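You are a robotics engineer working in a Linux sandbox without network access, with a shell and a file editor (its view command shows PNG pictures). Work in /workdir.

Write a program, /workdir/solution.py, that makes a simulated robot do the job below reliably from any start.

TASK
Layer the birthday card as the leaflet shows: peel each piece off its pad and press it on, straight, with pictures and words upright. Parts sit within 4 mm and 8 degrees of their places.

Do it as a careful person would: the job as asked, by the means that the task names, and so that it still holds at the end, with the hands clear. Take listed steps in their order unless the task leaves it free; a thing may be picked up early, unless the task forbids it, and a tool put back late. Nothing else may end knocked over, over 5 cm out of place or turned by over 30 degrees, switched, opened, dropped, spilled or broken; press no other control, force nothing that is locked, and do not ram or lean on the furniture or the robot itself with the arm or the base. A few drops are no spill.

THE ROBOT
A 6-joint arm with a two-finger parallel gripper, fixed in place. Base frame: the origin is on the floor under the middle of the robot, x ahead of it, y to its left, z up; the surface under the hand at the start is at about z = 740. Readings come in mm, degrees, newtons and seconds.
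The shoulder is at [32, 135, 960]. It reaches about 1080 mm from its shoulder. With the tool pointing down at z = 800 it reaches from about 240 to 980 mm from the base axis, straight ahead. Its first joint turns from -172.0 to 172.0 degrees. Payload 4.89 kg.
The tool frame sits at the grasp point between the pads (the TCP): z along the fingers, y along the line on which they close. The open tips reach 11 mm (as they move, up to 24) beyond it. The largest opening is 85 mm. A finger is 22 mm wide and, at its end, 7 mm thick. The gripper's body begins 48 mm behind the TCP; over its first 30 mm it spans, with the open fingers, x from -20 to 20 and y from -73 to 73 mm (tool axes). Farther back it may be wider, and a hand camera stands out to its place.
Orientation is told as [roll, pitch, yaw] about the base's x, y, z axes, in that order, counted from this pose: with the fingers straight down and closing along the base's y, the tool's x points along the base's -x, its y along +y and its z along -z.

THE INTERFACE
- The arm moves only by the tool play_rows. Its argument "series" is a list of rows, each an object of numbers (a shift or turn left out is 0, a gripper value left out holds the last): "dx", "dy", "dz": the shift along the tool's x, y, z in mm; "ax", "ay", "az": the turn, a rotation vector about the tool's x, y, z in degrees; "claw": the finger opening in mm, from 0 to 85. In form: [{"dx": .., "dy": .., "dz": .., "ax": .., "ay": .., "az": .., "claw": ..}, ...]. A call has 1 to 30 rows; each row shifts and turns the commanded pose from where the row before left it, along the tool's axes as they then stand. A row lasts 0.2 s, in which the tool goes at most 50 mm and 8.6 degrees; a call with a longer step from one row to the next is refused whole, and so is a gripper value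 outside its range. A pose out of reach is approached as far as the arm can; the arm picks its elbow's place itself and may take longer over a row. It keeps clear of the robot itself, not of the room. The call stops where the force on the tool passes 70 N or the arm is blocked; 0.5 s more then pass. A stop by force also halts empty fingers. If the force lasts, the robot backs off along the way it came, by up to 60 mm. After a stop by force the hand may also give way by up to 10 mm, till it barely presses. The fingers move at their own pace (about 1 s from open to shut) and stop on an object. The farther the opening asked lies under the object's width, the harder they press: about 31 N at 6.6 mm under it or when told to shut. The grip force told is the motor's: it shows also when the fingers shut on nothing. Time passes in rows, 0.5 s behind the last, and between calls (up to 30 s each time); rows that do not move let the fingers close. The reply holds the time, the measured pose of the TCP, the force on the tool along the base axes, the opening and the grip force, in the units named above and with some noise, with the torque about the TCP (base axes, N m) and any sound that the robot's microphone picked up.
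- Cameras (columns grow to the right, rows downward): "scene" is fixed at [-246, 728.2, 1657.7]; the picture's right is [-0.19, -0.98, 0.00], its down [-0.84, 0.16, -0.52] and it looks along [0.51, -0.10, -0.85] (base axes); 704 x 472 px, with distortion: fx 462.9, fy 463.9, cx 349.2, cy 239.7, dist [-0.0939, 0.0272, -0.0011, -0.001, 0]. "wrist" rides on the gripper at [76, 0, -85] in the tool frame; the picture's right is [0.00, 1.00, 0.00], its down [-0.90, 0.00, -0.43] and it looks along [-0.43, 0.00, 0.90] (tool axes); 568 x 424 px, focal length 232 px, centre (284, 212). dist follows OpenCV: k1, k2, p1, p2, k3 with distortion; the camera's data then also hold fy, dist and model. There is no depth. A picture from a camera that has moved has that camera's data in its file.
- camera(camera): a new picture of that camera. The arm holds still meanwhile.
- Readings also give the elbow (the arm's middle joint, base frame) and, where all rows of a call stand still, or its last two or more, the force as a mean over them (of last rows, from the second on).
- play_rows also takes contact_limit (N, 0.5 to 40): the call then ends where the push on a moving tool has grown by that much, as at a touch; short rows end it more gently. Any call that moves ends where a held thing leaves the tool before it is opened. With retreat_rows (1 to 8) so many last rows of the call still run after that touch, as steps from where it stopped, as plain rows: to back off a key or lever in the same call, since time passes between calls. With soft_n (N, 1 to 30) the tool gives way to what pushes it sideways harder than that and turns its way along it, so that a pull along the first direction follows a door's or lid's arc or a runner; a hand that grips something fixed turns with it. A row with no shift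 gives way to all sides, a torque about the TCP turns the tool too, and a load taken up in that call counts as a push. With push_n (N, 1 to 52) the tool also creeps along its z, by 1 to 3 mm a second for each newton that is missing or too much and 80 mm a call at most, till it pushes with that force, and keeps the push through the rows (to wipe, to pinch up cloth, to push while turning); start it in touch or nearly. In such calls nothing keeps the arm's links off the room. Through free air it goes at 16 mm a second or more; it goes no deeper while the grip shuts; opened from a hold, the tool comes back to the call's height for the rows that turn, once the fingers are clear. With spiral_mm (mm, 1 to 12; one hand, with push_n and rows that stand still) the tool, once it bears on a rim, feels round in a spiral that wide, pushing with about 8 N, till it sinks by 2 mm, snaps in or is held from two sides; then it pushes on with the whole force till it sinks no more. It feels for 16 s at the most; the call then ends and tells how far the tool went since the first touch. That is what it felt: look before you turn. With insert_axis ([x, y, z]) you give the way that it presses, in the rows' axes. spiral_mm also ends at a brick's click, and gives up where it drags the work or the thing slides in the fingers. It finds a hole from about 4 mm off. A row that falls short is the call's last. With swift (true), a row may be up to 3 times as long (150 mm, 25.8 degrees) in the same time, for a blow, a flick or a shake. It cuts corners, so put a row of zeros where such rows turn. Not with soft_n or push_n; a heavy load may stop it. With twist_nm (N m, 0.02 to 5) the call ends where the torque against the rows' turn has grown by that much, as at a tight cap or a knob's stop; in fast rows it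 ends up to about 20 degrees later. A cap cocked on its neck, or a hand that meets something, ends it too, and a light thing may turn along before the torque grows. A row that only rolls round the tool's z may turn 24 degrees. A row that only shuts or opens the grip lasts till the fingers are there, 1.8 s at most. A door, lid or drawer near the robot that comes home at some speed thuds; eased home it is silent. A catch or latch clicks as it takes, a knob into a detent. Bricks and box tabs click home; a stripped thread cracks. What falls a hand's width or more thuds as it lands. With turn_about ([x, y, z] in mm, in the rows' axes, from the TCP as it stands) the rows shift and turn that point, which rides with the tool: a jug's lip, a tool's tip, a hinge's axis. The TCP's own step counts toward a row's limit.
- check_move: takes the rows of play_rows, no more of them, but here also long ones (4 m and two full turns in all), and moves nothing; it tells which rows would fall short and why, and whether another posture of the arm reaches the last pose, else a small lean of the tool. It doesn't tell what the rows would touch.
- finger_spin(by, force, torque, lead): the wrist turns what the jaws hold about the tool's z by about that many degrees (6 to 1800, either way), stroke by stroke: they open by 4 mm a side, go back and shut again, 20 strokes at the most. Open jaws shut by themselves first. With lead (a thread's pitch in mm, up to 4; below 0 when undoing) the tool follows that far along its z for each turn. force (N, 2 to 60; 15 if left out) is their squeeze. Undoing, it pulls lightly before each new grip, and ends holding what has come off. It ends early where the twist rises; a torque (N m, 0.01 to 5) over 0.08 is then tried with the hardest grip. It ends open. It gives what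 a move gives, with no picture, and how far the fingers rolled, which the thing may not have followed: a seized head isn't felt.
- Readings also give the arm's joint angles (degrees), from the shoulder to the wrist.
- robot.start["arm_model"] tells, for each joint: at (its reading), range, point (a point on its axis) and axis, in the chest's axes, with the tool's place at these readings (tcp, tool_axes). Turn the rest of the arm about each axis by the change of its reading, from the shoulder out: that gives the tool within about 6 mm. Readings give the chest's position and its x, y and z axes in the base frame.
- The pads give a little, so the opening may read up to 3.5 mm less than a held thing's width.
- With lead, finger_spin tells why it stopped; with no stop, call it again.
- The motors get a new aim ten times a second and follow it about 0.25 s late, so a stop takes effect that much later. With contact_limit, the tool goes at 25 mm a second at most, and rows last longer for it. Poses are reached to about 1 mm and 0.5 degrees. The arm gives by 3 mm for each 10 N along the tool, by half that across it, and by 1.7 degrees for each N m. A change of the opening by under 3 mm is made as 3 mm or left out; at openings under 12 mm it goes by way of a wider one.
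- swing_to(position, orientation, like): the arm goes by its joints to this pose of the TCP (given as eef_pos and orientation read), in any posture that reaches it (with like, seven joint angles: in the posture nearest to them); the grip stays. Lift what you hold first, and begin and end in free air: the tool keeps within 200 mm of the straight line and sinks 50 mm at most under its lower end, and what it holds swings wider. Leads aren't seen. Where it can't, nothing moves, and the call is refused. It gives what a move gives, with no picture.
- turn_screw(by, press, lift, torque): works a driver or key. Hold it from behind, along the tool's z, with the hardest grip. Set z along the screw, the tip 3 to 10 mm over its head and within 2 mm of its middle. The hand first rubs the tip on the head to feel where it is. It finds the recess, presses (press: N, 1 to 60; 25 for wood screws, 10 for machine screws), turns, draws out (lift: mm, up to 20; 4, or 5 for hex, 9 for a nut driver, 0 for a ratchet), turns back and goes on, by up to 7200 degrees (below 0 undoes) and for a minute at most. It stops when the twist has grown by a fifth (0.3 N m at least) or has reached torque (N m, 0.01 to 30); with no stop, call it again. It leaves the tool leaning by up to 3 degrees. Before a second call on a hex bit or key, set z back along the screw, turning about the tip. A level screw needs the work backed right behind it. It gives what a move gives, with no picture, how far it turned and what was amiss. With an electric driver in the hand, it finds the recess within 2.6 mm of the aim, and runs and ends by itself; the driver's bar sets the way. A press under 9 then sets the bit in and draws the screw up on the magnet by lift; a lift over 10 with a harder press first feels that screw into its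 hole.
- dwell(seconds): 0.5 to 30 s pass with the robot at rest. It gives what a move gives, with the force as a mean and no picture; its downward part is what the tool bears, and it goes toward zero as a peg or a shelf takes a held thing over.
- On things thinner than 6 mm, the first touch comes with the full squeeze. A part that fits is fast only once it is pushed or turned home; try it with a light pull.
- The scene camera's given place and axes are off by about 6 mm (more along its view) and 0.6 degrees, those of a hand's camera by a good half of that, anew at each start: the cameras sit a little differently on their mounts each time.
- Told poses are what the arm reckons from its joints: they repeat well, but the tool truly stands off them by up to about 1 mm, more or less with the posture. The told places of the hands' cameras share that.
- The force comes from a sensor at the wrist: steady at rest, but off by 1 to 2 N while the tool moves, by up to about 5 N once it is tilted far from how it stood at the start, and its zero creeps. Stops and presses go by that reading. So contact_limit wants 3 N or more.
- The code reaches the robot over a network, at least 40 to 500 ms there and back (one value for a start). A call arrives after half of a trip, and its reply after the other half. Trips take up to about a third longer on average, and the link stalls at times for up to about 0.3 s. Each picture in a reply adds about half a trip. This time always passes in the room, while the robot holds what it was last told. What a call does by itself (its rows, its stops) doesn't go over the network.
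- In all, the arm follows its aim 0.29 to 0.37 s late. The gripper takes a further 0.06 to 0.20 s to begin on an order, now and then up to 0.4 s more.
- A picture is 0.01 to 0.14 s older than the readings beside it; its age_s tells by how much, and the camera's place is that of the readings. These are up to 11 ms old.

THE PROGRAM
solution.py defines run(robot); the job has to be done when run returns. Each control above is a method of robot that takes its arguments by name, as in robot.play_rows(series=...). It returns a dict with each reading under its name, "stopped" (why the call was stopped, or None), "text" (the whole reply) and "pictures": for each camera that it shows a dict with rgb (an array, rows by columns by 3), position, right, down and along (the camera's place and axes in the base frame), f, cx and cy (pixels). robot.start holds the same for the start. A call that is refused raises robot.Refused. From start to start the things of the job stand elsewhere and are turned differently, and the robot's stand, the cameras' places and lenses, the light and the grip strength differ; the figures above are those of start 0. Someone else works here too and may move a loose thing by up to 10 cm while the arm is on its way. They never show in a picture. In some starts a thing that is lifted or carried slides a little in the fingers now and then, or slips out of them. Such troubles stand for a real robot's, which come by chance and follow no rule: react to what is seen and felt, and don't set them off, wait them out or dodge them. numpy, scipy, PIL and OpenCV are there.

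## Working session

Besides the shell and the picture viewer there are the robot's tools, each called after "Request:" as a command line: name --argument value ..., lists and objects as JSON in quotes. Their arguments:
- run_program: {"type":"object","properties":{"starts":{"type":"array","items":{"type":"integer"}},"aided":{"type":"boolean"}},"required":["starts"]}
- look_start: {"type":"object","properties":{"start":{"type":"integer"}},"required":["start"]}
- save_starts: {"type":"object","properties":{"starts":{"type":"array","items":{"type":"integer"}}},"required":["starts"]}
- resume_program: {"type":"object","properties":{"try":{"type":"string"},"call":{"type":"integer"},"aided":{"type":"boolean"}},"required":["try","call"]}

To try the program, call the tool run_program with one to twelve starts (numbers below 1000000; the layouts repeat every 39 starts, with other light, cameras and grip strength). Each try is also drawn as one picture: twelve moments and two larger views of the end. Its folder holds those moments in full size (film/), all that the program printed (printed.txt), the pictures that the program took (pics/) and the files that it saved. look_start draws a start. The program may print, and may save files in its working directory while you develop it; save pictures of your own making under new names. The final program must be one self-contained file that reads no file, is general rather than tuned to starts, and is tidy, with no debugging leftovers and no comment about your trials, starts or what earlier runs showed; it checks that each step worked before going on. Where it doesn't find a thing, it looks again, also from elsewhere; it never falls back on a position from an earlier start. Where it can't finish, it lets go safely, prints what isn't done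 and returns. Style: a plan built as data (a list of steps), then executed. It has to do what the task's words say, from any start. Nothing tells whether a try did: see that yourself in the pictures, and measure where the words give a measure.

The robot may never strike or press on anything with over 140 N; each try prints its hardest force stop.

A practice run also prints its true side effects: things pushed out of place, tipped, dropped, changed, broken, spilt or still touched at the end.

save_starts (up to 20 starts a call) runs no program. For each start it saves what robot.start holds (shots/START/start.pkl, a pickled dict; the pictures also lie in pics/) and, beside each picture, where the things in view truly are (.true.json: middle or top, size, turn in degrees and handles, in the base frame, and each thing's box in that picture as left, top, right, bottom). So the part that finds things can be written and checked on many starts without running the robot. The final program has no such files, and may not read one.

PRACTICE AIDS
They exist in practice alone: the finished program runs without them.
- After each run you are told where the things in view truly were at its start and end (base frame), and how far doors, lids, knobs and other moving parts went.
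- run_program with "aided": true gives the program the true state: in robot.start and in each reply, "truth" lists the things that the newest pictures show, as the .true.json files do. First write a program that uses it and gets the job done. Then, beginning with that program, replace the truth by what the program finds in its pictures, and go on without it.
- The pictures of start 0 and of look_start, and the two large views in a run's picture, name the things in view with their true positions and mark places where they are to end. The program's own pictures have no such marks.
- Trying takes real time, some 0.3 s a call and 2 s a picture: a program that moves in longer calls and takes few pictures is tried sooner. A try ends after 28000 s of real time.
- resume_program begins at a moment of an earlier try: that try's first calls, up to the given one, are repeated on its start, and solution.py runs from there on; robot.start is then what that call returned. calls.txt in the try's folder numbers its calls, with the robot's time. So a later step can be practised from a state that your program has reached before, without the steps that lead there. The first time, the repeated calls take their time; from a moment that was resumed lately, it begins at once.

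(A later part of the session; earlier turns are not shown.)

Request:
run_program --starts '[31,2,3,4,5,6]' --aided true

```text
start 31: the program ran to its end; ended at 745 s after 461 calls; force stops 0; side effects: none; picture: runs/042_start31/film.png
truly, at the start (base frame, mm): floral mat middle [560.0, 505.0, 766.0], turned -90.0 degrees; dandelion tile middle [660.0, 505.0, 766.0], turned -90.0 degrees; floral mat middle [560.0, 587.0, 766.0], turned -90.0 degrees; dandelion tile middle [660.0, 587.0, 766.0], turned -90.0 degrees; floral mat middle [560.0, 669.0, 766.0], turned -90.0 degrees; dandelion tile middle [660.0, 669.0, 766.0], turned -90.0 degrees; mug topper middle [660.0, 75.0, 766.0], turned -90.0 degrees; purple butterfly topper middle [660.0, 155.0, 766.0], turned -90.0 degrees; yellow butterfly topper middle [660.0, -5.0, 766.0], turned -90.0 degrees; champagne foil strip middle [720.0, 405.0, 766.0], turned -90.0 degrees; sentiment strip middle [720.0, 255.0, 766.0], turned -90.0 degrees; paper rose middle [560.0, 155.0, 769.0], turned -90.0 degrees; paper rose middle [560.0, 95.0, 769.0], turned -90.0 degrees; resin bow middle [560.0, 15.0, 768.0], turned -90.0 degrees; penciled card blank middle [575.0, 330.0, 760.0], turned -90.0 degrees; card making board middle [630.0, 330.0, 752.0], turned -90.0 degrees
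truly, at the end (base frame, mm): floral mat middle [587.0, 275.0, 763.0], turned -90.0 degrees; dandelion tile middle [588.0, 274.0, 767.0], turned -90.0 degrees; floral mat middle [588.0, 330.0, 763.0], turned -91.0 degrees; dandelion tile middle [588.0, 330.0, 767.0], turned -90.0 degrees; floral mat middle [588.0, 387.0, 765.0], turned -66.0 degrees; dandelion tile middle [588.0, 388.0, 769.0], turned -66.0 degrees; mug topper middle [589.0, 331.0, 771.0], turned -91.0 degrees; purple butterfly topper middle [582.0, 384.0, 773.0], turned -66.0 degrees; yellow butterfly topper middle [580.0, 275.0, 771.0], turned -90.0 degrees; champagne foil strip middle [536.0, 331.0, 763.0], turned -90.0 degrees; sentiment strip middle [534.0, 331.0, 767.0], turned -90.0 degrees; paper rose middle [534.0, 402.0, 765.0], turned -90.0 degrees; paper rose middle [534.0, 256.0, 765.0], turned -91.0 degrees; resin bow middle [628.0, 330.0, 765.0], turned -90.0 degrees; penciled card blank middle [575.0, 330.0, 760.0], turned -90.0 degrees; card making board middle [630.0, 330.0, 752.0], turned -90.0 degrees
carry_0 SLID [-1.0 1.5 0.00] 0.00
carry_6 SLID [-1.00 1.5 0.00] 0.00
carry_8 SLID [0.50 1.5 0.00] 0.00
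carry_10 SLID [1.00 1.5 0.00] 0.00
carry failed on the bow for (0, 52): it slipped out of the fingers
carry_12 SLID [-1.5 1.0 0.00] 0.00
carry_13 SLID [-1.5 1.00 0.00] 0.00
The card is finished.
end END worst [2.2 1.0] card tilt 0 []
up TILT 0 14 [floral mat dandelion tile purple butterfly topper]

start 2: the program ran to its end; ended at 994 s after 634 calls; force stops 0; side effects: none; picture: runs/042_start2/film.png
truly, at the start (base frame, mm): floral mat middle [110.0, 753.0, 766.0], turned -45.0 degrees; dandelion tile middle [180.0, 824.0, 766.0], turned -45.0 degrees; floral mat middle [52.0, 811.0, 766.0], turned -45.0 degrees; dandelion tile middle [122.0, 882.0, 766.0], turned -45.0 degrees; floral mat middle [-6.0, 869.0, 766.0], turned -45.0 degrees; dandelion tile middle [64.0, 940.0, 766.0], turned -45.0 degrees; mug topper middle [484.0, 520.0, 766.0], turned -45.0 degrees; purple butterfly topper middle [428.0, 576.0, 766.0], turned -45.0 degrees; yellow butterfly topper middle [541.0, 463.0, 766.0], turned -45.0 degrees; champagne foil strip middle [293.0, 795.0, 766.0], turned -45.0 degrees; sentiment strip middle [400.0, 689.0, 766.0], turned -45.0 degrees; paper rose middle [357.0, 506.0, 769.0], turned -45.0 degrees; paper rose middle [400.0, 463.0, 769.0], turned -45.0 degrees; resin bow middle [456.0, 407.0, 768.0], turned -45.0 degrees
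truly, at the end (base frame, mm): floral mat middle [292.0, 609.0, 763.0], turned -45.0 degrees; dandelion tile middle [293.0, 609.0, 767.0], turned -45.0 degrees; floral mat middle [254.0, 649.0, 763.0], turned -45.0 degrees; dandelion tile middle [253.0, 648.0, 767.0], turned -45.0 degrees; floral mat middle [214.0, 688.0, 763.0], turned -45.0 degrees; dandelion tile middle [213.0, 689.0, 767.0], turned -45.0 degrees; mug topper middle [254.0, 648.0, 771.0], turned -46.0 degrees; purple butterfly topper middle [209.0, 684.0, 771.0], turned -47.0 degrees; yellow butterfly topper middle [288.0, 604.0, 771.0], turned -45.0 degrees; champagne foil strip middle [214.0, 611.0, 763.0], turned -45.0 degrees; sentiment strip middle [216.0, 611.0, 767.0], turned -46.0 degrees; paper rose middle [357.0, 506.0, 769.0], turned -45.0 degrees; paper rose middle [400.0, 463.0, 769.0], turned -45.0 degrees; resin bow middle [309.0, 652.0, 852.0], turned -51.0 degrees; penciled card blank middle [244.0, 641.0, 760.0], turned -45.0 degrees; card making board middle [283.0, 679.0, 752.0], turned -45.0 degrees
carry_1 SLID [-1.5 -1.0 0.00] 0.00
carry failed on the floral mat for (-56, 12): it slipped out of the fingers
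carry_2 SLID [-2.5 -2.0 0.00] 0.00
carry_3 SLID [-1.5 -1.00 0.00] 0.00
carry_6 SLID [-1.5 -0.50 0.00] 1.5
carry_7 SLID [-2.5 -1.5 0.00] 0.00
carry_10 SLID [-2.0 -0.50 0.00] 0.52
carry_11 SLID [-0.50 -2.5 0.00] -1.4
press_11 MOVED 2.1 0.74
confirm failed on the bow for (0, 52): it doesn't lie in its place
carry failed on the bow for (0, 52): it slipped out of the fingers
release failed on the bow for (0, 52): it doesn't lie in its place
press_11 MOVED inf 0.26
press_11 MOVED inf 0.19
press_11 MOVED inf 0.26
press_11 MOVED inf 0.19
press_11 MOVED inf 0.17
press failed on the bow for (0, 52): it doesn't stay down
locate failed on the bow for (0, 52): it is nowhere to be seen
locate failed on the bow for (0, 52): it is nowhere to be seen
Not done: the mug for (0, 12); the sentiment strip for (0, -41); the bow for (0, 52); the rose for (-73, -41); the rose for (73, -41)
end END worst [249.7 6.0] card tilt 0 [[the bow for (0, 52) 38.2 6.0 116 78.0] [the rose for (-73, -41) 249.7 0.00 0 3.0] [the rose for (73, -41) 105.5 0.00 0 3.0]]

start 3: the program ran to its end; ended at 1132 s after 705 calls; force stops 0; side effects: none; picture: runs/042_start3/film.png
truly, at the start (base frame, mm): floral mat middle [110.0, 753.0, 766.0], turned -45.0 degrees; dandelion tile middle [180.0, 824.0, 766.0], turned -45.0 degrees; floral mat middle [52.0, 811.0, 766.0], turned -45.0 degrees; dandelion tile middle [122.0, 882.0, 766.0], turned -45.0 degrees; floral mat middle [-6.0, 869.0, 766.0], turned -45.0 degrees; dandelion tile middle [64.0, 940.0, 766.0], turned -45.0 degrees; mug topper middle [484.0, 520.0, 766.0], turned -45.0 degrees; purple butterfly topper middle [428.0, 576.0, 766.0], turned -45.0 degrees; yellow butterfly topper middle [541.0, 463.0, 766.0],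 turned -45.0 degrees; champagne foil strip middle [293.0, 795.0, 766.0], turned -45.0 degrees; sentiment strip middle [400.0, 689.0, 766.0], turned -45.0 degrees; paper rose middle [357.0, 506.0, 769.0], turned -45.0 degrees; paper rose middle [400.0, 463.0, 769.0], turned -45.0 degrees; resin bow middle [456.0, 407.0, 768.0], turned -45.0 degrees
truly, at the end (base frame, mm): floral mat middle [291.0, 607.0, 765.0], turned -46.0 degrees; dandelion tile middle [292.0, 606.0, 769.0], turned -46.0 degrees; floral mat middle [253.0, 647.0, 764.0], turned -46.0 degrees; dandelion tile middle [252.0, 646.0, 768.0], turned -46.0 degrees; floral mat middle [214.0, 688.0, 764.0], turned -46.0 degrees; dandelion tile middle [213.0, 686.0, 768.0], turned -45.0 degrees; mug topper middle [252.0, 647.0, 772.0], turned -47.0 degrees; purple butterfly topper middle [209.0, 680.0, 772.0], turned -45.0 degrees; yellow butterfly topper middle [287.0, 602.0, 773.0], turned -46.0 degrees; champagne foil strip middle [213.0, 610.0, 765.0], turned -46.0 degrees; sentiment strip middle [212.0, 608.0, 769.0], turned -47.0 degrees; paper rose middle [163.0, 661.0, 767.0], turned -45.0 degrees; resin bow middle [280.0, 674.0, 766.0], turned -46.0 degrees; penciled card blank middle [244.0, 638.0, 761.0], turned -46.0 degrees; card making board middle [283.0, 679.0, 752.0], turned -45.0 degrees; birthday card leaflet middle [495.0, 878.0, 873.0], turned -46.0 degrees
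carry_6 SLID [-1.5 0.50 0.00] 0.00
carry_13 SLID [2.5 -0.00 0.00] 0.00
press_13 MOVED 6.1 0.85
confirm failed on the rose for (73, -41): it doesn't lie in its place
press_13 MOVED 10.0 0.90
press_13 MOVED 10.6 0.63
press_13 MOVED 10.2 0.87
press_13 MOVED 9.2 0.60
press_13 MOVED 10.2 0.88
press failed on the rose for (73, -41): it doesn't stay down
peel failed on the rose for (73, -41): the fingers didn't close on it
peel failed on the rose for (73, -41): the fingers didn't close on it
carry_13 SLID [4.5 0.50 0.00] 0.00
press_13 MOVED inf 0.18
press_10 MOVED 2.0 0.76
The card is finished.
end END worst [2.6 1.0] card tilt 1 [[the floral mat for (56, 12) 1.1 0.00 1 -2.0] [the floral mat for (0, 12) 1.5 0.00 1 -2.0] [the floral mat for (-56, 12) 0.47 0.00 1 -2.0] [the dandelion tile for (0, 12) 0.50 0.00 1 -2.0] [the dandelion tile for (-56, 12) 0.47 0.00 1 -2.0] [the purple butterfly for (-56, 6) 1.5 0.00 1 -2.0] [the mug for (0, 12) 0.92 1.0 1 -2.0] [the foil strip for (0, -41) 1.6 0.00 1 -3.0] [the sentiment strip for (0, -41) 2.6 1.0 1 -3.0] [the rose for (-73, -41) 0.80 1.0 1 -3.0] [the rose for (73, -41) 1.3 0.00 1 -2.0]]
up TILT 1 14 []

start 4: the program ran to its end; ended at 796 s after 500 calls; force stops 0; side effects: none; picture: runs/042_start4/film.png
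truly, at the start (base frame, mm): floral mat middle [180.0, 753.0, 766.0], turned -45.0 degrees; dandelion tile middle [251.0, 824.0, 766.0], turned -45.0 degrees; floral mat middle [122.0, 811.0, 766.0], turned -45.0 degrees; dandelion tile middle [193.0, 882.0, 766.0], turned -45.0 degrees; floral mat middle [64.0, 869.0, 766.0], turned -45.0 degrees; dandelion tile middle [135.0, 940.0, 766.0], turned -45.0 degrees; mug topper middle [555.0, 520.0, 766.0], turned -45.0 degrees; purple butterfly topper middle [499.0, 576.0, 766.0], turned -45.0 degrees; yellow butterfly topper middle [612.0, 463.0, 766.0], turned -45.0 degrees; champagne foil strip middle [364.0, 795.0, 766.0], turned -45.0 degrees; sentiment strip middle [470.0, 689.0, 766.0], turned -45.0 degrees; paper rose middle [428.0, 506.0, 769.0], turned -45.0 degrees; paper rose middle [470.0, 463.0, 769.0], turned -45.0 degrees; resin bow middle [527.0, 407.0, 768.0], turned -45.0 degrees
truly, at the end (base frame, mm): floral mat middle [363.0, 609.0, 763.0], turned -46.0 degrees; dandelion tile middle [363.0, 608.0, 767.0], turned -45.0 degrees; floral mat middle [324.0, 649.0, 763.0], turned -45.0 degrees; dandelion tile middle [324.0, 648.0, 767.0], turned -45.0 degrees; floral mat middle [285.0, 689.0, 763.0], turned -45.0 degrees; dandelion tile middle [284.0, 687.0, 767.0], turned -45.0 degrees; mug topper middle [324.0, 647.0, 771.0], turned -46.0 degrees; purple butterfly topper middle [280.0, 683.0, 771.0], turned -46.0 degrees; champagne foil strip middle [286.0, 611.0, 763.0], turned -45.0 degrees; sentiment strip middle [286.0, 611.0, 767.0], turned -46.0 degrees; paper rose middle [234.0, 663.0, 765.0], turned -45.0 degrees; resin bow middle [351.0, 678.0, 765.0], turned -45.0 degrees;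 penciled card blank middle [315.0, 640.0, 760.0], turned -45.0 degrees; card making board middle [354.0, 679.0, 752.0], turned -45.0 degrees; birthday card leaflet middle [601.0, 816.0, 873.0], turned -45.0 degrees
carry failed on the floral mat for (56, 12): it slipped out of the fingers
lower failed on the floral mat for (56, 12): it slipped out of the fingers
carry failed on the dandelion tile for (-56, 12): it slipped out of the fingers
carry_6 SLID [-1.5 0.00 0.00] 0.00
carry_8 SLID [1.5 -0.00 0.00] 0.00
The card is finished.
end END worst [1.6 1.0] card tilt 0 []
up TILT 0 14 []

start 5: the program ran to its end; ended at 724 s after 479 calls; force stops 0; side effects: bc mat2 is still touched; picture: runs/042_start5/film.png
truly, at the start (base frame, mm): floral mat middle [110.0, 753.0, 766.0], turned -45.0 degrees; dandelion tile middle [180.0, 824.0, 766.0], turned -45.0 degrees; floral mat middle [52.0, 811.0, 766.0], turned -45.0 degrees; dandelion tile middle [122.0, 882.0, 766.0], turned -45.0 degrees; floral mat middle [-6.0, 869.0, 766.0], turned -45.0 degrees; dandelion tile middle [64.0, 940.0, 766.0], turned -45.0 degrees; mug topper middle [484.0, 520.0, 766.0], turned -45.0 degrees; purple butterfly topper middle [428.0, 576.0, 766.0], turned -45.0 degrees; yellow butterfly topper middle [541.0, 463.0, 766.0], turned -45.0 degrees; champagne foil strip middle [293.0, 795.0, 766.0], turned -45.0 degrees; sentiment strip middle [400.0, 689.0, 766.0], turned -45.0 degrees; paper rose middle [357.0, 506.0, 769.0], turned -45.0 degrees; paper rose middle [400.0, 463.0, 769.0], turned -45.0 degrees; resin bow middle [456.0, 407.0, 768.0], turned -45.0 degrees; penciled card blank middle [244.0, 640.0, 760.0], turned -45.0 degrees; card making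 board middle [283.0, 679.0, 752.0], turned -45.0 degrees
truly, at the end (base frame, mm): floral mat middle [292.0, 608.0, 763.0], turned -45.0 degrees; dandelion tile middle [292.0, 609.0, 767.0], turned -45.0 degrees; floral mat middle [252.0, 648.0, 763.0], turned -45.0 degrees; dandelion tile middle [252.0, 647.0, 767.0], turned -44.0 degrees; floral mat middle [224.0, 699.0, 931.0], turned -45.0 degrees; dandelion tile middle [223.0, 695.0, 934.0], turned -45.0 degrees; mug topper middle [252.0, 647.0, 771.0], turned -46.0 degrees; purple butterfly topper middle [218.0, 693.0, 928.0], turned -45.0 degrees; champagne foil strip middle [215.0, 610.0, 763.0], turned -45.0 degrees; sentiment strip middle [215.0, 610.0, 767.0], turned -44.0 degrees; paper rose middle [162.0, 662.0, 765.0], turned -44.0 degrees; resin bow middle [282.0, 677.0, 765.0], turned -45.0 degrees; penciled card blank middle [244.0, 640.0, 760.0], turned -45.0 degrees; card making board middle [283.0, 679.0, 752.0], turned -45.0 degrees; birthday card leaflet middle [497.0, 870.0, 873.0], turned -43.0 degrees
carry_5 SLID [-1.5 -1.5 0.00] 0.00
press_6 MOVED inf 0.11
carry_11 SLID [0.50 -2.0 0.00] 0.00
The card is finished.
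end END worst [2.1 1.0] card tilt 0 []
up TILT 0 14 [floral mat dandelion tile purple butterfly topper]

start 6: the program ran to its end; ended at 994 s after 538 calls; force stops 0; side effects: bc mat2 is still touched; picture: runs/042_start6/film.png
truly, at the start (base frame, mm): floral mat middle [180.0, 753.0, 766.0], turned -45.0 degrees; dandelion tile middle [251.0, 824.0, 766.0], turned -45.0 degrees; floral mat middle [122.0, 811.0, 766.0], turned -45.0 degrees; dandelion tile middle [193.0, 882.0, 766.0], turned -45.0 degrees; floral mat middle [64.0, 869.0, 766.0], turned -45.0 degrees; dandelion tile middle [135.0, 940.0, 766.0], turned -45.0 degrees; mug topper middle [555.0, 520.0, 766.0], turned -45.0 degrees; purple butterfly topper middle [499.0, 576.0, 766.0], turned -45.0 degrees; yellow butterfly topper middle [612.0, 463.0, 766.0], turned -45.0 degrees; champagne foil strip middle [364.0, 795.0, 766.0], turned -45.0 degrees; sentiment strip middle [470.0, 689.0, 766.0], turned -45.0 degrees; paper rose middle [428.0, 506.0, 769.0], turned -45.0 degrees; paper rose middle [470.0, 463.0, 769.0], turned -45.0 degrees; resin bow middle [527.0, 407.0, 768.0], turned -45.0 degrees; penciled card blank middle [315.0, 640.0, 760.0], turned -45.0 degrees; card making board middle [354.0, 679.0, 752.0], turned -45.0 degrees
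truly, at the end (base frame, mm): floral mat middle [362.0, 610.0, 763.0], turned -44.0 degrees; dandelion tile middle [361.0, 609.0, 767.0], turned -44.0 degrees; floral mat middle [323.0, 649.0, 763.0], turned -44.0 degrees; dandelion tile middle [323.0, 648.0, 767.0], turned -44.0 degrees; floral mat middle [296.0, 700.0, 931.0], turned -42.0 degrees; dandelion tile middle [293.0, 698.0, 934.0], turned -42.0 degrees; mug topper middle [323.0, 649.0, 771.0], turned -46.0 degrees; purple butterfly topper middle [289.0, 694.0, 928.0], turned -43.0 degrees; champagne foil strip middle [286.0, 611.0, 763.0], turned -44.0 degrees; sentiment strip middle [285.0, 611.0, 767.0], turned -45.0 degrees; paper rose middle [233.0, 661.0, 765.0], turned -45.0 degrees; resin bow middle [351.0, 677.0, 765.0], turned -45.0 degrees; penciled card blank middle [314.0, 640.0, 760.0], turned -45.0 degrees; card making board middle [354.0, 679.0, 752.0], turned -45.0 degrees; birthday card leaflet middle [551.0, 877.0, 873.0], turned -45.0 degrees
press_6 MOVED inf 0.13
carry failed on the bow for (0, 52): it slipped out of the fingers
carry failed on the rose for (73, -41): it slipped out of the fingers
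peel failed on the rose for (73, -41): it stayed behind
The card is finished.
end END worst [2.2 1.0] card tilt 0 []
up TILT 0 14 [floral mat dandelion tile purple butterfly topper]
```

```bash
cd /workdir && ls && wc -l src/*.py && cat src/make.sh && cat src/10_head.py src/20_kit.py src/30_geom.py
```

```text
exp
pics
runs
shots
solution.py
src
start0
tmp
   13 src/10_head.py
   97 src/20_kit.py
   70 src/30_geom.py
  238 src/40_see.py
  143 src/50_arm.py
  509 src/60_job.py
   64 src/70_plan.py
   36 src/90_dev.py
   23 src/91_test.py
 1193 total
#!/bin/bash
# make.sh dev -> solution.py with DEV lines and hooks; make.sh final -> clean solution.py; always tmp/sol.py (dev)
cd /workdir
cat src/[1-8]*.py > tmp/sol.py
if [ "$1" = dev ]; then cat src/[1-9]*.py > solution.py; fi
if [ "$1" = final ]; then cat src/[1-8]*.py | grep -v '# DEV$' > solution.py; fi
"""Layers the birthday card: peels each piece off its pad, lays it in its place and presses it on."""
from collections import Counter
from collections.abc import Callable
from copy import copy
from dataclasses import dataclass, replace
from enum import IntEnum
from itertools import product

import cv2
import numpy as np
from scipy.optimize import least_squares, linprog
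from scipy.spatial.transform import Rotation
DEBUG = {'log': lambda *a: None, 'seen': lambda *a: None, 'step': lambda *a: None}  # DEV

# The kit. Lengths are in mm; x runs to the card's right and y to its top.

TABLE_Z = 740.0
CARD_SIZE, PLATE_SIZE, BOARD_SIZE = (178.0, 127.0), (226.0, 175.0), (784.0, 314.0)
BOARD_MIDDLE = (0.0, 55.0)
STOP_SPANS = ((200.0, 60.0), (60.0, 149.0))
# Levels, counted from the card's face.
PAD_TOP, PLATE_TOP, BOARD_TOP, TABLE_TOP = 3.0, -2.0, -6.0, -21.0
PAD_SHARE = 0.6

WHITE, BLACK, TABLE_GREY, BOARD_GREEN = (200, 198, 195), (32, 32, 32), (175, 175, 175), (72, 90, 84)


def box(width, height, x=0.0, y=0.0):
    return np.array([(1, 1), (-1, 1), (-1, -1), (1, -1)]) * [width / 2, height / 2] + [x, y]


def disc(radius, x=0.0, y=0.0):
    angles = np.radians(np.arange(0, 360, 15))
    return radius * np.c_[np.cos(angles), np.sin(angles)] + [x, y]


def mirrored(right_half):
    return np.r_[right_half, np.multiply(right_half, [-1, 1])[::-1]]


@dataclass(frozen=True)
class Grip:
    """Fingers closing along a piece's y, turned by turn; shift moves them along their width."""
    turn: float
    width: float
    shift: float = 0.0


@dataclass(frozen=True, eq=False)
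class Kind:
    """How a piece looks from above and how it is handled.

    The outline lies face above the underside. The fingertips go depth below the underside.
    The first of the grips is preferred.
    """
    name: str
    outline: np.ndarray
    colour: tuple
    grips: tuple
    marks: tuple = ()
    symmetry: float = 360.0
    height: float = 4.0
    face: float = 4.0
    depth: float = 2.5

    @property
    def size(self):
        return np.ptp(self.outline, axis=0)

    @property
    def radius(self):
        return np.linalg.norm(self.outline, axis=1).max()

    def cover(self):
        """Points all over the piece."""
        return np.concatenate([share * rim(self.outline, 80)[0] for share in np.linspace(0, 0.96, 9)])


WINGS = mirrored([(0.5, -6), (2.5, -10.5), (5, -12.7), (8.3, -13), (11.8, -11), (13, -6.4), (12, -1),
                  (15, 4), (16.2, 9.3), (15.3, 12.2), (12.3, 13), (6.8, 10.8), (0.5, 4)])
MUG_OUTLINE = np.array([(-10.6, -18.7), (-2.5, -19.6), (7, -18.5), (10, -13), (17.5, -8), (20.2, -2),
                        (18.7, 4.4), (13.7, 6.6), (10.6, 12), (9.4, 18.5), (-3, 19.6), (-14.4, 17.2),
                        (-20.2, 13.5), (-17.5, 7), (-19, 2), (-14.4, -3.8)])
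CUP = np.array([(-12.7, -1), (-10, -17.7), (5.6, -17.5), (6.5, 0.6)])

MAT = Kind("floral mat", box(50, 56), (191, 187, 185), (Grip(0, 56), Grip(90, 50)), symmetry=180)
TILE = Kind("dandelion tile", box(42, 48), (130, 153, 129), (Grip(0, 48), Grip(90, 42)),
            marks=((disc(9, 6.5, 12.5), (137, 139, 102)), (disc(7, -10, 3.7), (137, 139, 102))))
PURPLE = Kind("purple butterfly", WINGS, (131, 109, 144), (Grip(0, 26), Grip(90, 32, 3)))
YELLOW = Kind("yellow butterfly", WINGS, (180, 162, 68), (Grip(0, 26), Grip(90, 32, 3)))
MUG = Kind("mug", MUG_OUTLINE, (187, 189, 186), (Grip(0, 39), Grip(90, 39)),
           marks=((CUP, (33, 30, 24)), (box(18, 8, 0, 5), (190, 165, 158))), depth=4.6)
FOIL = Kind("foil strip", box(116, 26), (134, 121, 83), (Grip(0, 26),), symmetry=180)
WORDS = Kind("sentiment strip", box(108, 19), (37, 37, 36), (Grip(0, 19),),
             marks=((box(84, 7, 0, 3.8), (76, 72, 56)),))
BOW = Kind("bow", mirrored([(3.5, -4.3), (16, -7.7), (19.3, -6.5), (19.3, 6.5), (16, 7.7), (3.5, 4.3)]),
           (55, 109, 105), (Grip(90, 39, 2.5), Grip(0, 13)), symmetry=180, height=7.5, face=4.5,
           depth=1.0)
ROSE = Kind("rose", disc(9.5), (145, 72, 67), (Grip(0, 19.5), Grip(90, 19.5), Grip(45, 19.5),
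                                               Grip(135, 19.5)),
            symmetry=0, height=9.0, face=4.0, depth=1.0)

# The leaflet's steps: the piece, the middle of its place on the card and the level it lies on.
LEAFLET = [
    (MAT, 56, 12, 0), (MAT, 0, 12, 0), (MAT, -56, 12, 0),
    (TILE, 56, 12, 4), (TILE, 0, 12, 4), (TILE, -56, 12, 4),
    (PURPLE, -56, 6, 8), (MUG, 0, 12, 8), (YELLOW, 56, 6, 8),
    (FOIL, 0, -41, 0), (WORDS, 0, -41, 4),
    (BOW, 0, 52, 0), (ROSE, -73, -41, 0), (ROSE, 73, -41, 0),
]


# Geometry.

UP = np.array([0.0, 0.0, 1.0])


class Trouble(Exception):
    """A step that cannot be carried out."""


def turn(axis, degrees):
    return Rotation.from_rotvec(np.radians(degrees) * np.asarray(axis, float)).as_matrix()


def wrap(angle, period=360.0):
    return (angle + period / 2) % period - period / 2


def spatial(points):
    """Gives flat points a height of zero."""
    points = np.asarray(points, float)
    return points if points.shape[-1] == 3 else np.concatenate([points, 0 * points[..., :1]], -1)


@dataclass(frozen=True)
class Pose:
    """The middle of a thing's face, its turn about the vertical, then its tilt as a rotation vector."""
    at: np.ndarray
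    yaw: float = 0.0
    tilt: tuple = (0.0, 0.0, 0.0)

    @property
    def axes(self):
        return turn(self.tilt, 1.0) @ turn(UP, self.yaw)

    def world(self, points):
        return self.at + spatial(points) @ self.axes.T

    def local(self, points):
        return (np.asarray(points) - self.at) @ self.axes


def rim(outline, count):
    """Evenly spaced points on a counter-clockwise outline, and their outward normals."""
    corners = np.asarray(outline, float)
    sides = np.roll(corners, -1, 0) - corners
    lengths = np.linalg.norm(sides, axis=1)
    ends = np.cumsum(lengths)
    way = (np.arange(count) + 0.5) * ends[-1] / count
    side = np.searchsorted(ends, way)
    along = sides[side] / lengths[side, None]
    points = corners[side] + along * (way - ends[side] + lengths[side])[:, None]
    return points, along[:, ::-1] * [1, -1]


def lattice(half_x, half_y, step):
    """Rows by columns of flat points about the origin."""
    xs, ys = (np.arange(-(half // step), half // step + 1) * step for half in (half_x, half_y))
    return np.stack(np.meshgrid(xs, ys), -1)


def within(points, size):
    """Which points lie over a rectangle of this size about the origin."""
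    return (np.abs(points[..., :2]) <= np.divide(size, 2)).all(-1)


def distance(a, b):
    """How far two points lie apart as seen from above."""
    return float(np.linalg.norm(np.subtract(a[:2], b[:2])))
```

```bash
cd /workdir && cat src/40_see.py src/50_arm.py
```

```text
# Pictures.

FINGER_ROW = 232
TONE_FLOOR = 12
TONE_MIX = np.float32([[1 / 3, 1 / 3, 1 / 3], [1, -1, 0], [0.5, 0.5, -1]])


class View:
    """A picture as brightness, redness and yellowness on a log scale, with its camera's data."""

    def __init__(self, picture, on_wrist):
        self.picture = picture
        self.mount, self.gain = np.zeros(6), np.ones(3)
        self.last_row = FINGER_ROW if on_wrist else picture["rgb"].shape[0] - 2
        self.tones = tones(cv2.GaussianBlur(picture["rgb"].astype(np.float32), (0, 0), 0.6))

    def camera(self):
        """The camera's place and axes, corrected by the error of its mount."""
        axes = np.array([self.picture[key] for key in ("right", "down", "along")], float).T
        place = self.picture["position"] + axes @ self.mount[:3]
        return place, axes @ turn(self.mount[3:], 1.0)

    def pixels(self, points):
        place, axes = self.camera()
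        ray = (points - place) @ axes
        flat = ray[..., :2] / np.maximum(ray[..., 2:], 1.0)
        k1, k2 = self.picture.get("dist", (0.0, 0.0))[:2]
        if k1 or k2:
            r2 = np.minimum((flat ** 2).sum(-1, keepdims=True), 1.5)
            flat = flat * (1 + k1 * r2 + k2 * r2 ** 2)
        f = self.picture["f"]
        return flat * [f, self.picture.get("fy", f)] + [self.picture["cx"], self.picture["cy"]]

    def points(self, pixels, z):
        """Where the wrist camera's rays through these pixels meet the level z."""
        place, axes = self.camera()
        flat = (pixels - [self.picture["cx"], self.picture["cy"]]) / self.picture["f"]
        rays = (spatial(flat) + UP) @ axes.T
        return place + rays * (z - place[2]) / rays[:, 2:]

    def sample(self, points):
        """The tones at points of the room, and which of those points are in clear view."""
        pixels = self.pixels(points).astype(np.float32)
        seen = (pixels >= 1).all(-1) & (pixels <= [self.tones.shape[1] - 2, self.last_row]).all(-1)
        rows = np.resize(pixels, (-(-seen.size // 4096), 4096, 2))
        found = cv2.remap(self.tones, rows, None, cv2.INTER_LINEAR, borderMode=cv2.BORDER_REPLICATE)
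        return found.reshape(-1, 3)[:seen.size].reshape(*seen.shape, 3), seen

    def balance(self, card):
        """Finds the gain of each colour, going by the green of the board."""
        points = lattice(*np.divide(BOARD_SIZE, 2) - 10, 6.0) + BOARD_MIDDLE
        found, seen = self.sample(card.world(points[~within(points, PLATE_SIZE)]) + BOARD_TOP * UP)
        found = found[seen]
        if len(found) > 30:
            greener = found[found[:, 1] <= np.percentile(found[:, 1], 70)]
            logs = np.linalg.solve(TONE_MIX, np.median(greener, axis=0))
            self.gain = (np.exp(logs) - TONE_FLOOR) / BOARD_GREEN

    def washes_out(self, kind):
        """Whether the picture is too bright to tell a pale piece from the card."""
        colour = self.gain * kind.colour
        return not kind.marks and colour.min() > 190 and colour.max() > 245


def tones(rgb):
    return np.log(np.asarray(rgb, np.float32) + TONE_FLOOR) @ TONE_MIX.T


def board_drawing(points):
    """The tones of the bare board at flat points about the card's middle."""
    drawing = np.empty((*points.shape[:-1], 3), np.float32)
    drawing[:] = tones(TABLE_GREY)
    for middle, size, colour in ((BOARD_MIDDLE, BOARD_SIZE, BOARD_GREEN),
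                                 (0.0, PLATE_SIZE, BLACK), (0.0, CARD_SIZE, WHITE)):
        drawing[within(points - middle, size)] = tones(colour)
    return drawing


def find_board(view):
    """The card's rough pose, from the best match of the whole board anywhere in reach, or None."""
    step, level = 8.0, TABLE_Z - TABLE_TOP
    room, patch = spatial(lattice(1500, 1500, step)) + level * UP, lattice(500, 500, step)
    image, seen = view.sample(room)
    seen, margin = seen.astype(np.float32), len(patch) // 2
    best, found = 0.4, None

    def total(values, kernel):
        return cv2.matchTemplate(values, kernel, cv2.TM_CCORR)

    for yaw in np.arange(-180.0, 180.0, 5.0):
        points = patch @ turn(UP, yaw)[:2, :2]
        mask = within(points - BOARD_MIDDLE, np.add(BOARD_SIZE, 64)).astype(np.float32)
        drawing = board_drawing(points)
        count, score = np.maximum(total(seen, mask), 1.0), 0.0
        for channel in (0, 1):
            a, b = image[..., channel], drawing[..., channel]
            sum_a, sum_b = total(a * seen, mask), total(seen, b * mask)
            spread_a = total(a * a * seen, mask) - sum_a ** 2 / count
            spread_b = total(seen, b * b * mask) - sum_b ** 2 / count
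            shared = total(a * seen, b * mask) - sum_a * sum_b / count
            score += shared / np.sqrt(np.maximum(spread_a, 2.0) * np.maximum(spread_b, 2.0)) / 2
        score *= np.minimum(1.0, count / (0.6 * mask.sum()))
        row, column = np.unravel_index(score.argmax(), score.shape)
        if score[row, column] > best:
            best, found = score[row, column], Pose(room[row + margin, column + margin], yaw)
    DEBUG['board'] = best  # DEV
    return found


def card_edges(view, card, span):
    """Where white steps to dark within span of the card's rim: pixels, rim points and normals."""
    points, normals = rim(box(*CARD_SIZE), 160)
    step = 0.25
    ways = np.arange(-span - 2.5, span + 2.5, step)
    found, seen = view.sample(card.world(points[:, None] + normals[:, None] * ways[:, None]))
    taps = np.arange(-10, 11)
    kernel = -np.sign(taps) * np.exp(-(taps / 6.0) ** 2)
    fall = cv2.filter2D(np.exp(found[..., 0]), -1, kernel[None] / kernel[:10].sum())
    fall = fall[:, 10:-10] * seen[:, :-20] * seen[:, 20:]
    peak = fall.argmax(1)
    clear = (fall.max(1) > 35) & (peak > 0) & (peak < fall.shape[1] - 1)
    edges = card.world(points + normals * ways[10 + peak, None])
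    return view.pixels(edges[clear]), points[clear], normals[clear]


def edge_gaps(view, card, edges):
    """How far the edges seen lie outside the card's rim; a side that faces the camera adds to it."""
    pixels, points, normals = edges
    eye = card.local(view.camera()[0])
    facing = np.maximum(((eye[:2] - points) * normals).sum(1), 0) / eye[2]
    gaps = ((card.local(view.points(pixels, card.at[2]))[:, :2] - points) * normals).sum(1)
    return gaps + facing * PLATE_TOP / 2


def fit_card(views, card, spans=(4.0, 1.5), doubts=(5.0, 5.0, 3.0)):
    """The card's pose from its edges near where they are expected, or None.

    doubts tells how far x, y and the turn may be off. With seven more, for the height and for the
    shift and tilt of the camera's mount, those are fitted too, and the views keep that mount.
    """
    mount, x = views[0].mount, np.zeros(len(doubts))

    def moved(x):
        x = np.r_[x, np.zeros(10 - len(x))]
        for view in views:
            view.mount = mount + x[4:]
        return Pose(card.at + x[[0, 1, 3]], card.yaw + x[2])

    def gaps(x):
        pose = moved(x)
        return np.concatenate([edge_gaps(view, pose, seen) for view, seen in zip(views, edges)])

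    for span in spans:
        edges = [card_edges(view, moved(x), span) for view in views]
        x = least_squares(lambda x: np.r_[gaps(x), x / doubts], x,
                          loss="soft_l1", f_scale=0.2 * span).x
    sound = np.abs(gaps(x)) < 0.6 * spans[-1]
    DEBUG['card'] = (len(sound), sound.sum(), np.std(gaps(x)[sound]) if sound.any() else 0)  # DEV
    return moved(x) if sound.sum() >= max(25 * len(views), 0.8 * len(sound)) else None


def features(view, points, kind, step):
    """Per pixel: the likeness to each of a kind's colours, then two numbers for an edge's way."""
    image, seen = view.sample(points)
    soft, layers = cv2.GaussianBlur(image, (0, 0), max(0.3, 0.6 / step)), []
    for colour in (kind.colour, *(colour for _, colour in kind.marks)):
        tone = tones(np.minimum(view.gain * colour, 255))
        slack = [0.45, 0.05, 0.07] + np.array([0, 0.2, 0.3]) * np.hypot(*tones(colour)[1:])
        layers.append(np.exp(-0.5 * (((soft - tone) / slack) ** 2).sum(-1)))
    sharp = cv2.GaussianBlur(image * np.float32([1, 2, 1.5]), (0, 0), 0.8)
    gy, gx = np.gradient(sharp, axis=(0, 1))
    slope = gx + 1j * gy
    strongest = cv2.dilate((np.abs(slope) ** 2).sum(-1), np.ones((5, 5)))
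    way = (slope ** 2).sum(-1) / (strongest + 0.02 ** 2)
    layers += [cv2.GaussianBlur(part, (0, 0), 0.7) for part in (way.real, way.imag)]
    return [(layer * seen).astype(np.float32) for layer in layers]


def stencil(kind, yaw, step):
    """The weights that features have for a piece turned by yaw."""
    half = int((kind.radius + 4) / step) + 1
    spin = turn(UP, yaw)[:2, :2].T
    regions = np.zeros((2 * half + 1, 2 * half + 1), np.uint8)
    shapes = (kind.outline, *(shape for shape, _ in kind.marks))
    for index, shape in enumerate(shapes):
        corners = np.round((shape @ spin / step + half) * 16).astype(np.int32)
        cv2.fillPoly(regions, [corners], index + 1, shift=4)
    inside = regions > 0
    around = cv2.dilate(regions, np.ones((2 * round(3 / step) + 1,) * 2)).astype(bool) & ~inside
    layers = [0.55 * (regions == index + 1) / inside.sum() for index in range(len(shapes))]
    layers[0] -= 0.25 * around / around.sum()
    points, normals = rim(kind.outline, 400)
    columns, rows = np.round(points @ spin / step + half).astype(int).T
    way = (normals @ spin @ [1, 1j]) ** 2
    for weights in (way.real, way.imag):
        layers.append(np.zeros(regions.shape))
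        np.add.at(layers[-1], (rows, columns), 0.65 * weights / len(points))
    return [layer.astype(np.float32) for layer in layers]


def match(view, kind, near, span, yaws, step, taken=()):
    """The score and pose of a kind's best match within span of a pose, away from taken places."""
    half = int((kind.radius + 4) / step) + 1
    points = near.world(lattice(*np.add(span, half * step), step))
    layers = features(view, points, kind, step)
    points = points[half:-half, half:-half]
    free = np.ones(points.shape[:2], bool)
    for place in taken:
        free &= np.linalg.norm((points - place)[..., :2], axis=-1) > 0.65 * kind.size.max()
    best = (0.0, near)
    for yaw in yaws:
        score = free * sum(cv2.matchTemplate(layer, weights, cv2.TM_CCORR)
                           for layer, weights in zip(layers, stencil(kind, yaw, step)))
        peak = np.unravel_index(score.argmax(), score.shape)
        if score[peak] > best[0]:
            best = (float(score[peak]), Pose(points[peak], near.yaw + yaw, near.tilt))
    return best


def spot(view, kind, near, span, swing=180.0, taken=()):
    """Matches a kind coarsely, turned by up to swing either way, and then finely.

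    A match right at the expected pose wins unless another is clearly better.
    """
    def yaws(limit, step):
        notch = np.degrees(step / kind.radius)
        count = int(min(limit, kind.symmetry / 2) / notch)
        return notch * np.arange(-count, count + 1)

    def refined(pose):
        return match(view, kind, pose, (2.5, 2.5), yaws(np.degrees(2.6 / kind.radius), 0.5), 0.5, taken)

    expected = refined(near)
    other = refined(match(view, kind, near, span, yaws(swing, 2.5), 1.5, taken)[1])
    lead = min(0.05, 0.01 * distance(other[1].at, expected[1].at))
    return other if other[0] > expected[0] + lead else expected


# The arm.

FINGERS_DOWN = np.diag([-1.0, 1.0, -1.0])
CAMERA_IN_TOOL = np.array([76.0, 0.0, -86.0])
FINGER_WIDTH, FINGER_THICKNESS = 22.0, 7.0
SURE_REACH = 800.0
TOUCH_FORCE, PRESS_FORCE, GIVE_PER_NEWTON = 5.0, 9.0, 0.42


def tip_reach(opening):
    """How far the fingertips stand beyond the TCP; they swing on links as they open."""
    return np.sqrt(57.15 ** 2 - (opening / 2 - 6) ** 2) - 33.5


class Arm:
    """Moves the tool in base coordinates; at and axes follow the pose that is commanded."""

    def __init__(self, robot):
        self.robot, self.reading, self.holding = robot, robot.start, False
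        self.at, self.axes = self.measured()

    def measured(self):
        spin = Rotation.from_euler("xyz", self.reading["orientation"], degrees=True)
        return np.array(self.reading["eef_pos"], float), spin.as_matrix() @ FINGERS_DOWN

    def rows(self, at, axes, step, twist):
        spin = Rotation.from_matrix(self.axes.T @ axes).as_rotvec(degrees=True)
        count = int(max(np.linalg.norm(at - self.at) / step, np.linalg.norm(spin) / twist)) + 1
        shifts = [(at - self.at) @ self.axes @ turn(spin, i / count) for i in range(count)]
        return [dict(zip(("dx", "dy", "dz", "ax", "ay", "az"), (np.r_[shift, spin] / count).tolist()))
                for shift in shifts]

    def reaches(self, at, axes):
        """Whether the arm reaches a pose with a little to spare."""
        if np.hypot(*at[:2]) < SURE_REACH:
            return True
        rows = self.rows(at * [1.012, 1.012, 1.0], axes, 2000.0, 360.0)
        return "would fall short" not in self.robot.check_move(series=rows)

    def move(self, at, axes=None, step=40.0, claw=None, rest=0, limit=None):
        """Goes straight to a pose. Returns whether a touch of limit newtons ended the way early."""
        at, axes = np.array(at, float), self.axes if axes is None else axes
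        options = {} if limit is None else {"contact_limit": limit}
        for _ in range(3):
            rows = self.rows(at, axes, step, 8.0) + [{"dz": 0.0}] * rest
            if claw is not None:
                rows = [{**row, "claw": float(claw)} for row in rows]
            for first in range(0, len(rows), 30):
                self.reading = self.robot.play_rows(series=rows[first:first + 30], **options)
                if self.reading["stopped"]:
                    break
            why, (real_at, real_axes) = self.reading["stopped"], self.measured()
            if why: DEBUG['log']('stop', why[:60], real_at)  # DEV
            if not why:
                self.at, self.axes = at, axes
                if abs(self.push()) < 2.5:
                    lag = Rotation.from_matrix(axes.T @ real_axes).as_rotvec(degrees=True)
                    self.at, self.axes = (at + real_at) / 2, axes @ turn(lag, 0.3)
                return False
            if limit is not None and "left the tool" not in why:
                way = at - self.at
                self.at = self.at + way * (way @ (real_at - self.at)) / max(way @ way, 1e-6)
                return True
            self.at, self.axes = real_at, real_axes
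            if "left the tool" not in why:
                break
            if self.holding:
                self.holding = False
                raise Trouble("it slipped out of the fingers")
        raise Trouble(f"the arm was stopped: {why}")

    def lift(self, by, **options):
        return self.move(self.at + by * UP, **options)

    def settle(self, at):
        """Makes up for what the tool still lacks of a place in free air."""
        for _ in range(3):
            lack = at - self.measured()[0]
            if not 0.5 < np.linalg.norm(lack) < 4.0:
                return
            aim = self.at + lack
            self.move(aim, rest=1)
            self.at = aim

    def feel(self, level):
        """Sinks to a touch that is due at this height of the TCP. Returns how far above it that was."""
        before = np.inf
        for _ in range(5):
            touched = self.move([*self.at[:2], level - 7.0], step=1.0, limit=TOUCH_FORCE)
            height = self.measured()[0][2]
            if not touched or height < level + 1.0 or before - height < 0.5:
                break
            before = height
        return height - level

    def push(self):
        return self.reading.get("mean force", self.reading["contact_force"])[2]

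    def press(self, at):
        """Comes down on what should be felt at this place and pushes on it. Returns where it was felt."""
        if distance(at, self.at) > 2:
            self.move([*at[:2], self.at[2]], step=10.0)
        self.move(at + 4 * UP, step=3.0, rest=3)
        idle = self.push()
        self.settle(np.r_[at[:2], self.measured()[0][2]])
        early = self.feel(at[2])
        if abs(early) > 2.6:
            raise Trouble("it doesn't lie at the height of its layer")
        lack = PRESS_FORCE
        for _ in range(4):
            self.lift(-lack * GIVE_PER_NEWTON, step=1.0, rest=5)
            lack = PRESS_FORCE - (self.push() - idle)
            if lack < 2.0:
                DEBUG['log']('press', early, self.push() - idle, self.reading['opening'])  # DEV
                return at + early * UP
        raise Trouble("it gave way under the press")

    def slide_off(self, touch, way):
        """Ends a press sideways, just clear of the touch, so that nothing is lifted by the fingertips."""
        self.move([*self.at[:2], touch[2] + 1.6], step=1.5, rest=1)
        lack = touch[2] + 0.8 - self.measured()[0][2]
        if lack > 0:
            self.lift(lack + 0.5, rest=1)
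        self.move(self.at + 4.0 * way + 0.3 * UP, step=1.0)

    def rub(self, touch, way):
        """Brings back what clings to the fingertips, and rubs it off where it was pressed."""
        self.move([*touch[:2], self.at[2]], step=10.0)
        self.move(touch + 3 * UP, step=3.0)
        for side, height in ((0, -2), (1.5, -2), (-1.5, -2), (0.5, -2), (0, 4)):
            self.move(touch + side * way + height * UP, step=1.0)

    def claw(self, *openings):
        for _ in range(2):
            self.reading = self.robot.play_rows(series=[{"claw": float(gap)} for gap in openings])
            if not self.reading["stopped"]:
                return
            self.at, self.axes = self.measured()

    def grips(self):
        return self.reading["grasp_force"] > 4.0 and self.reading["opening"] > 3.0
```

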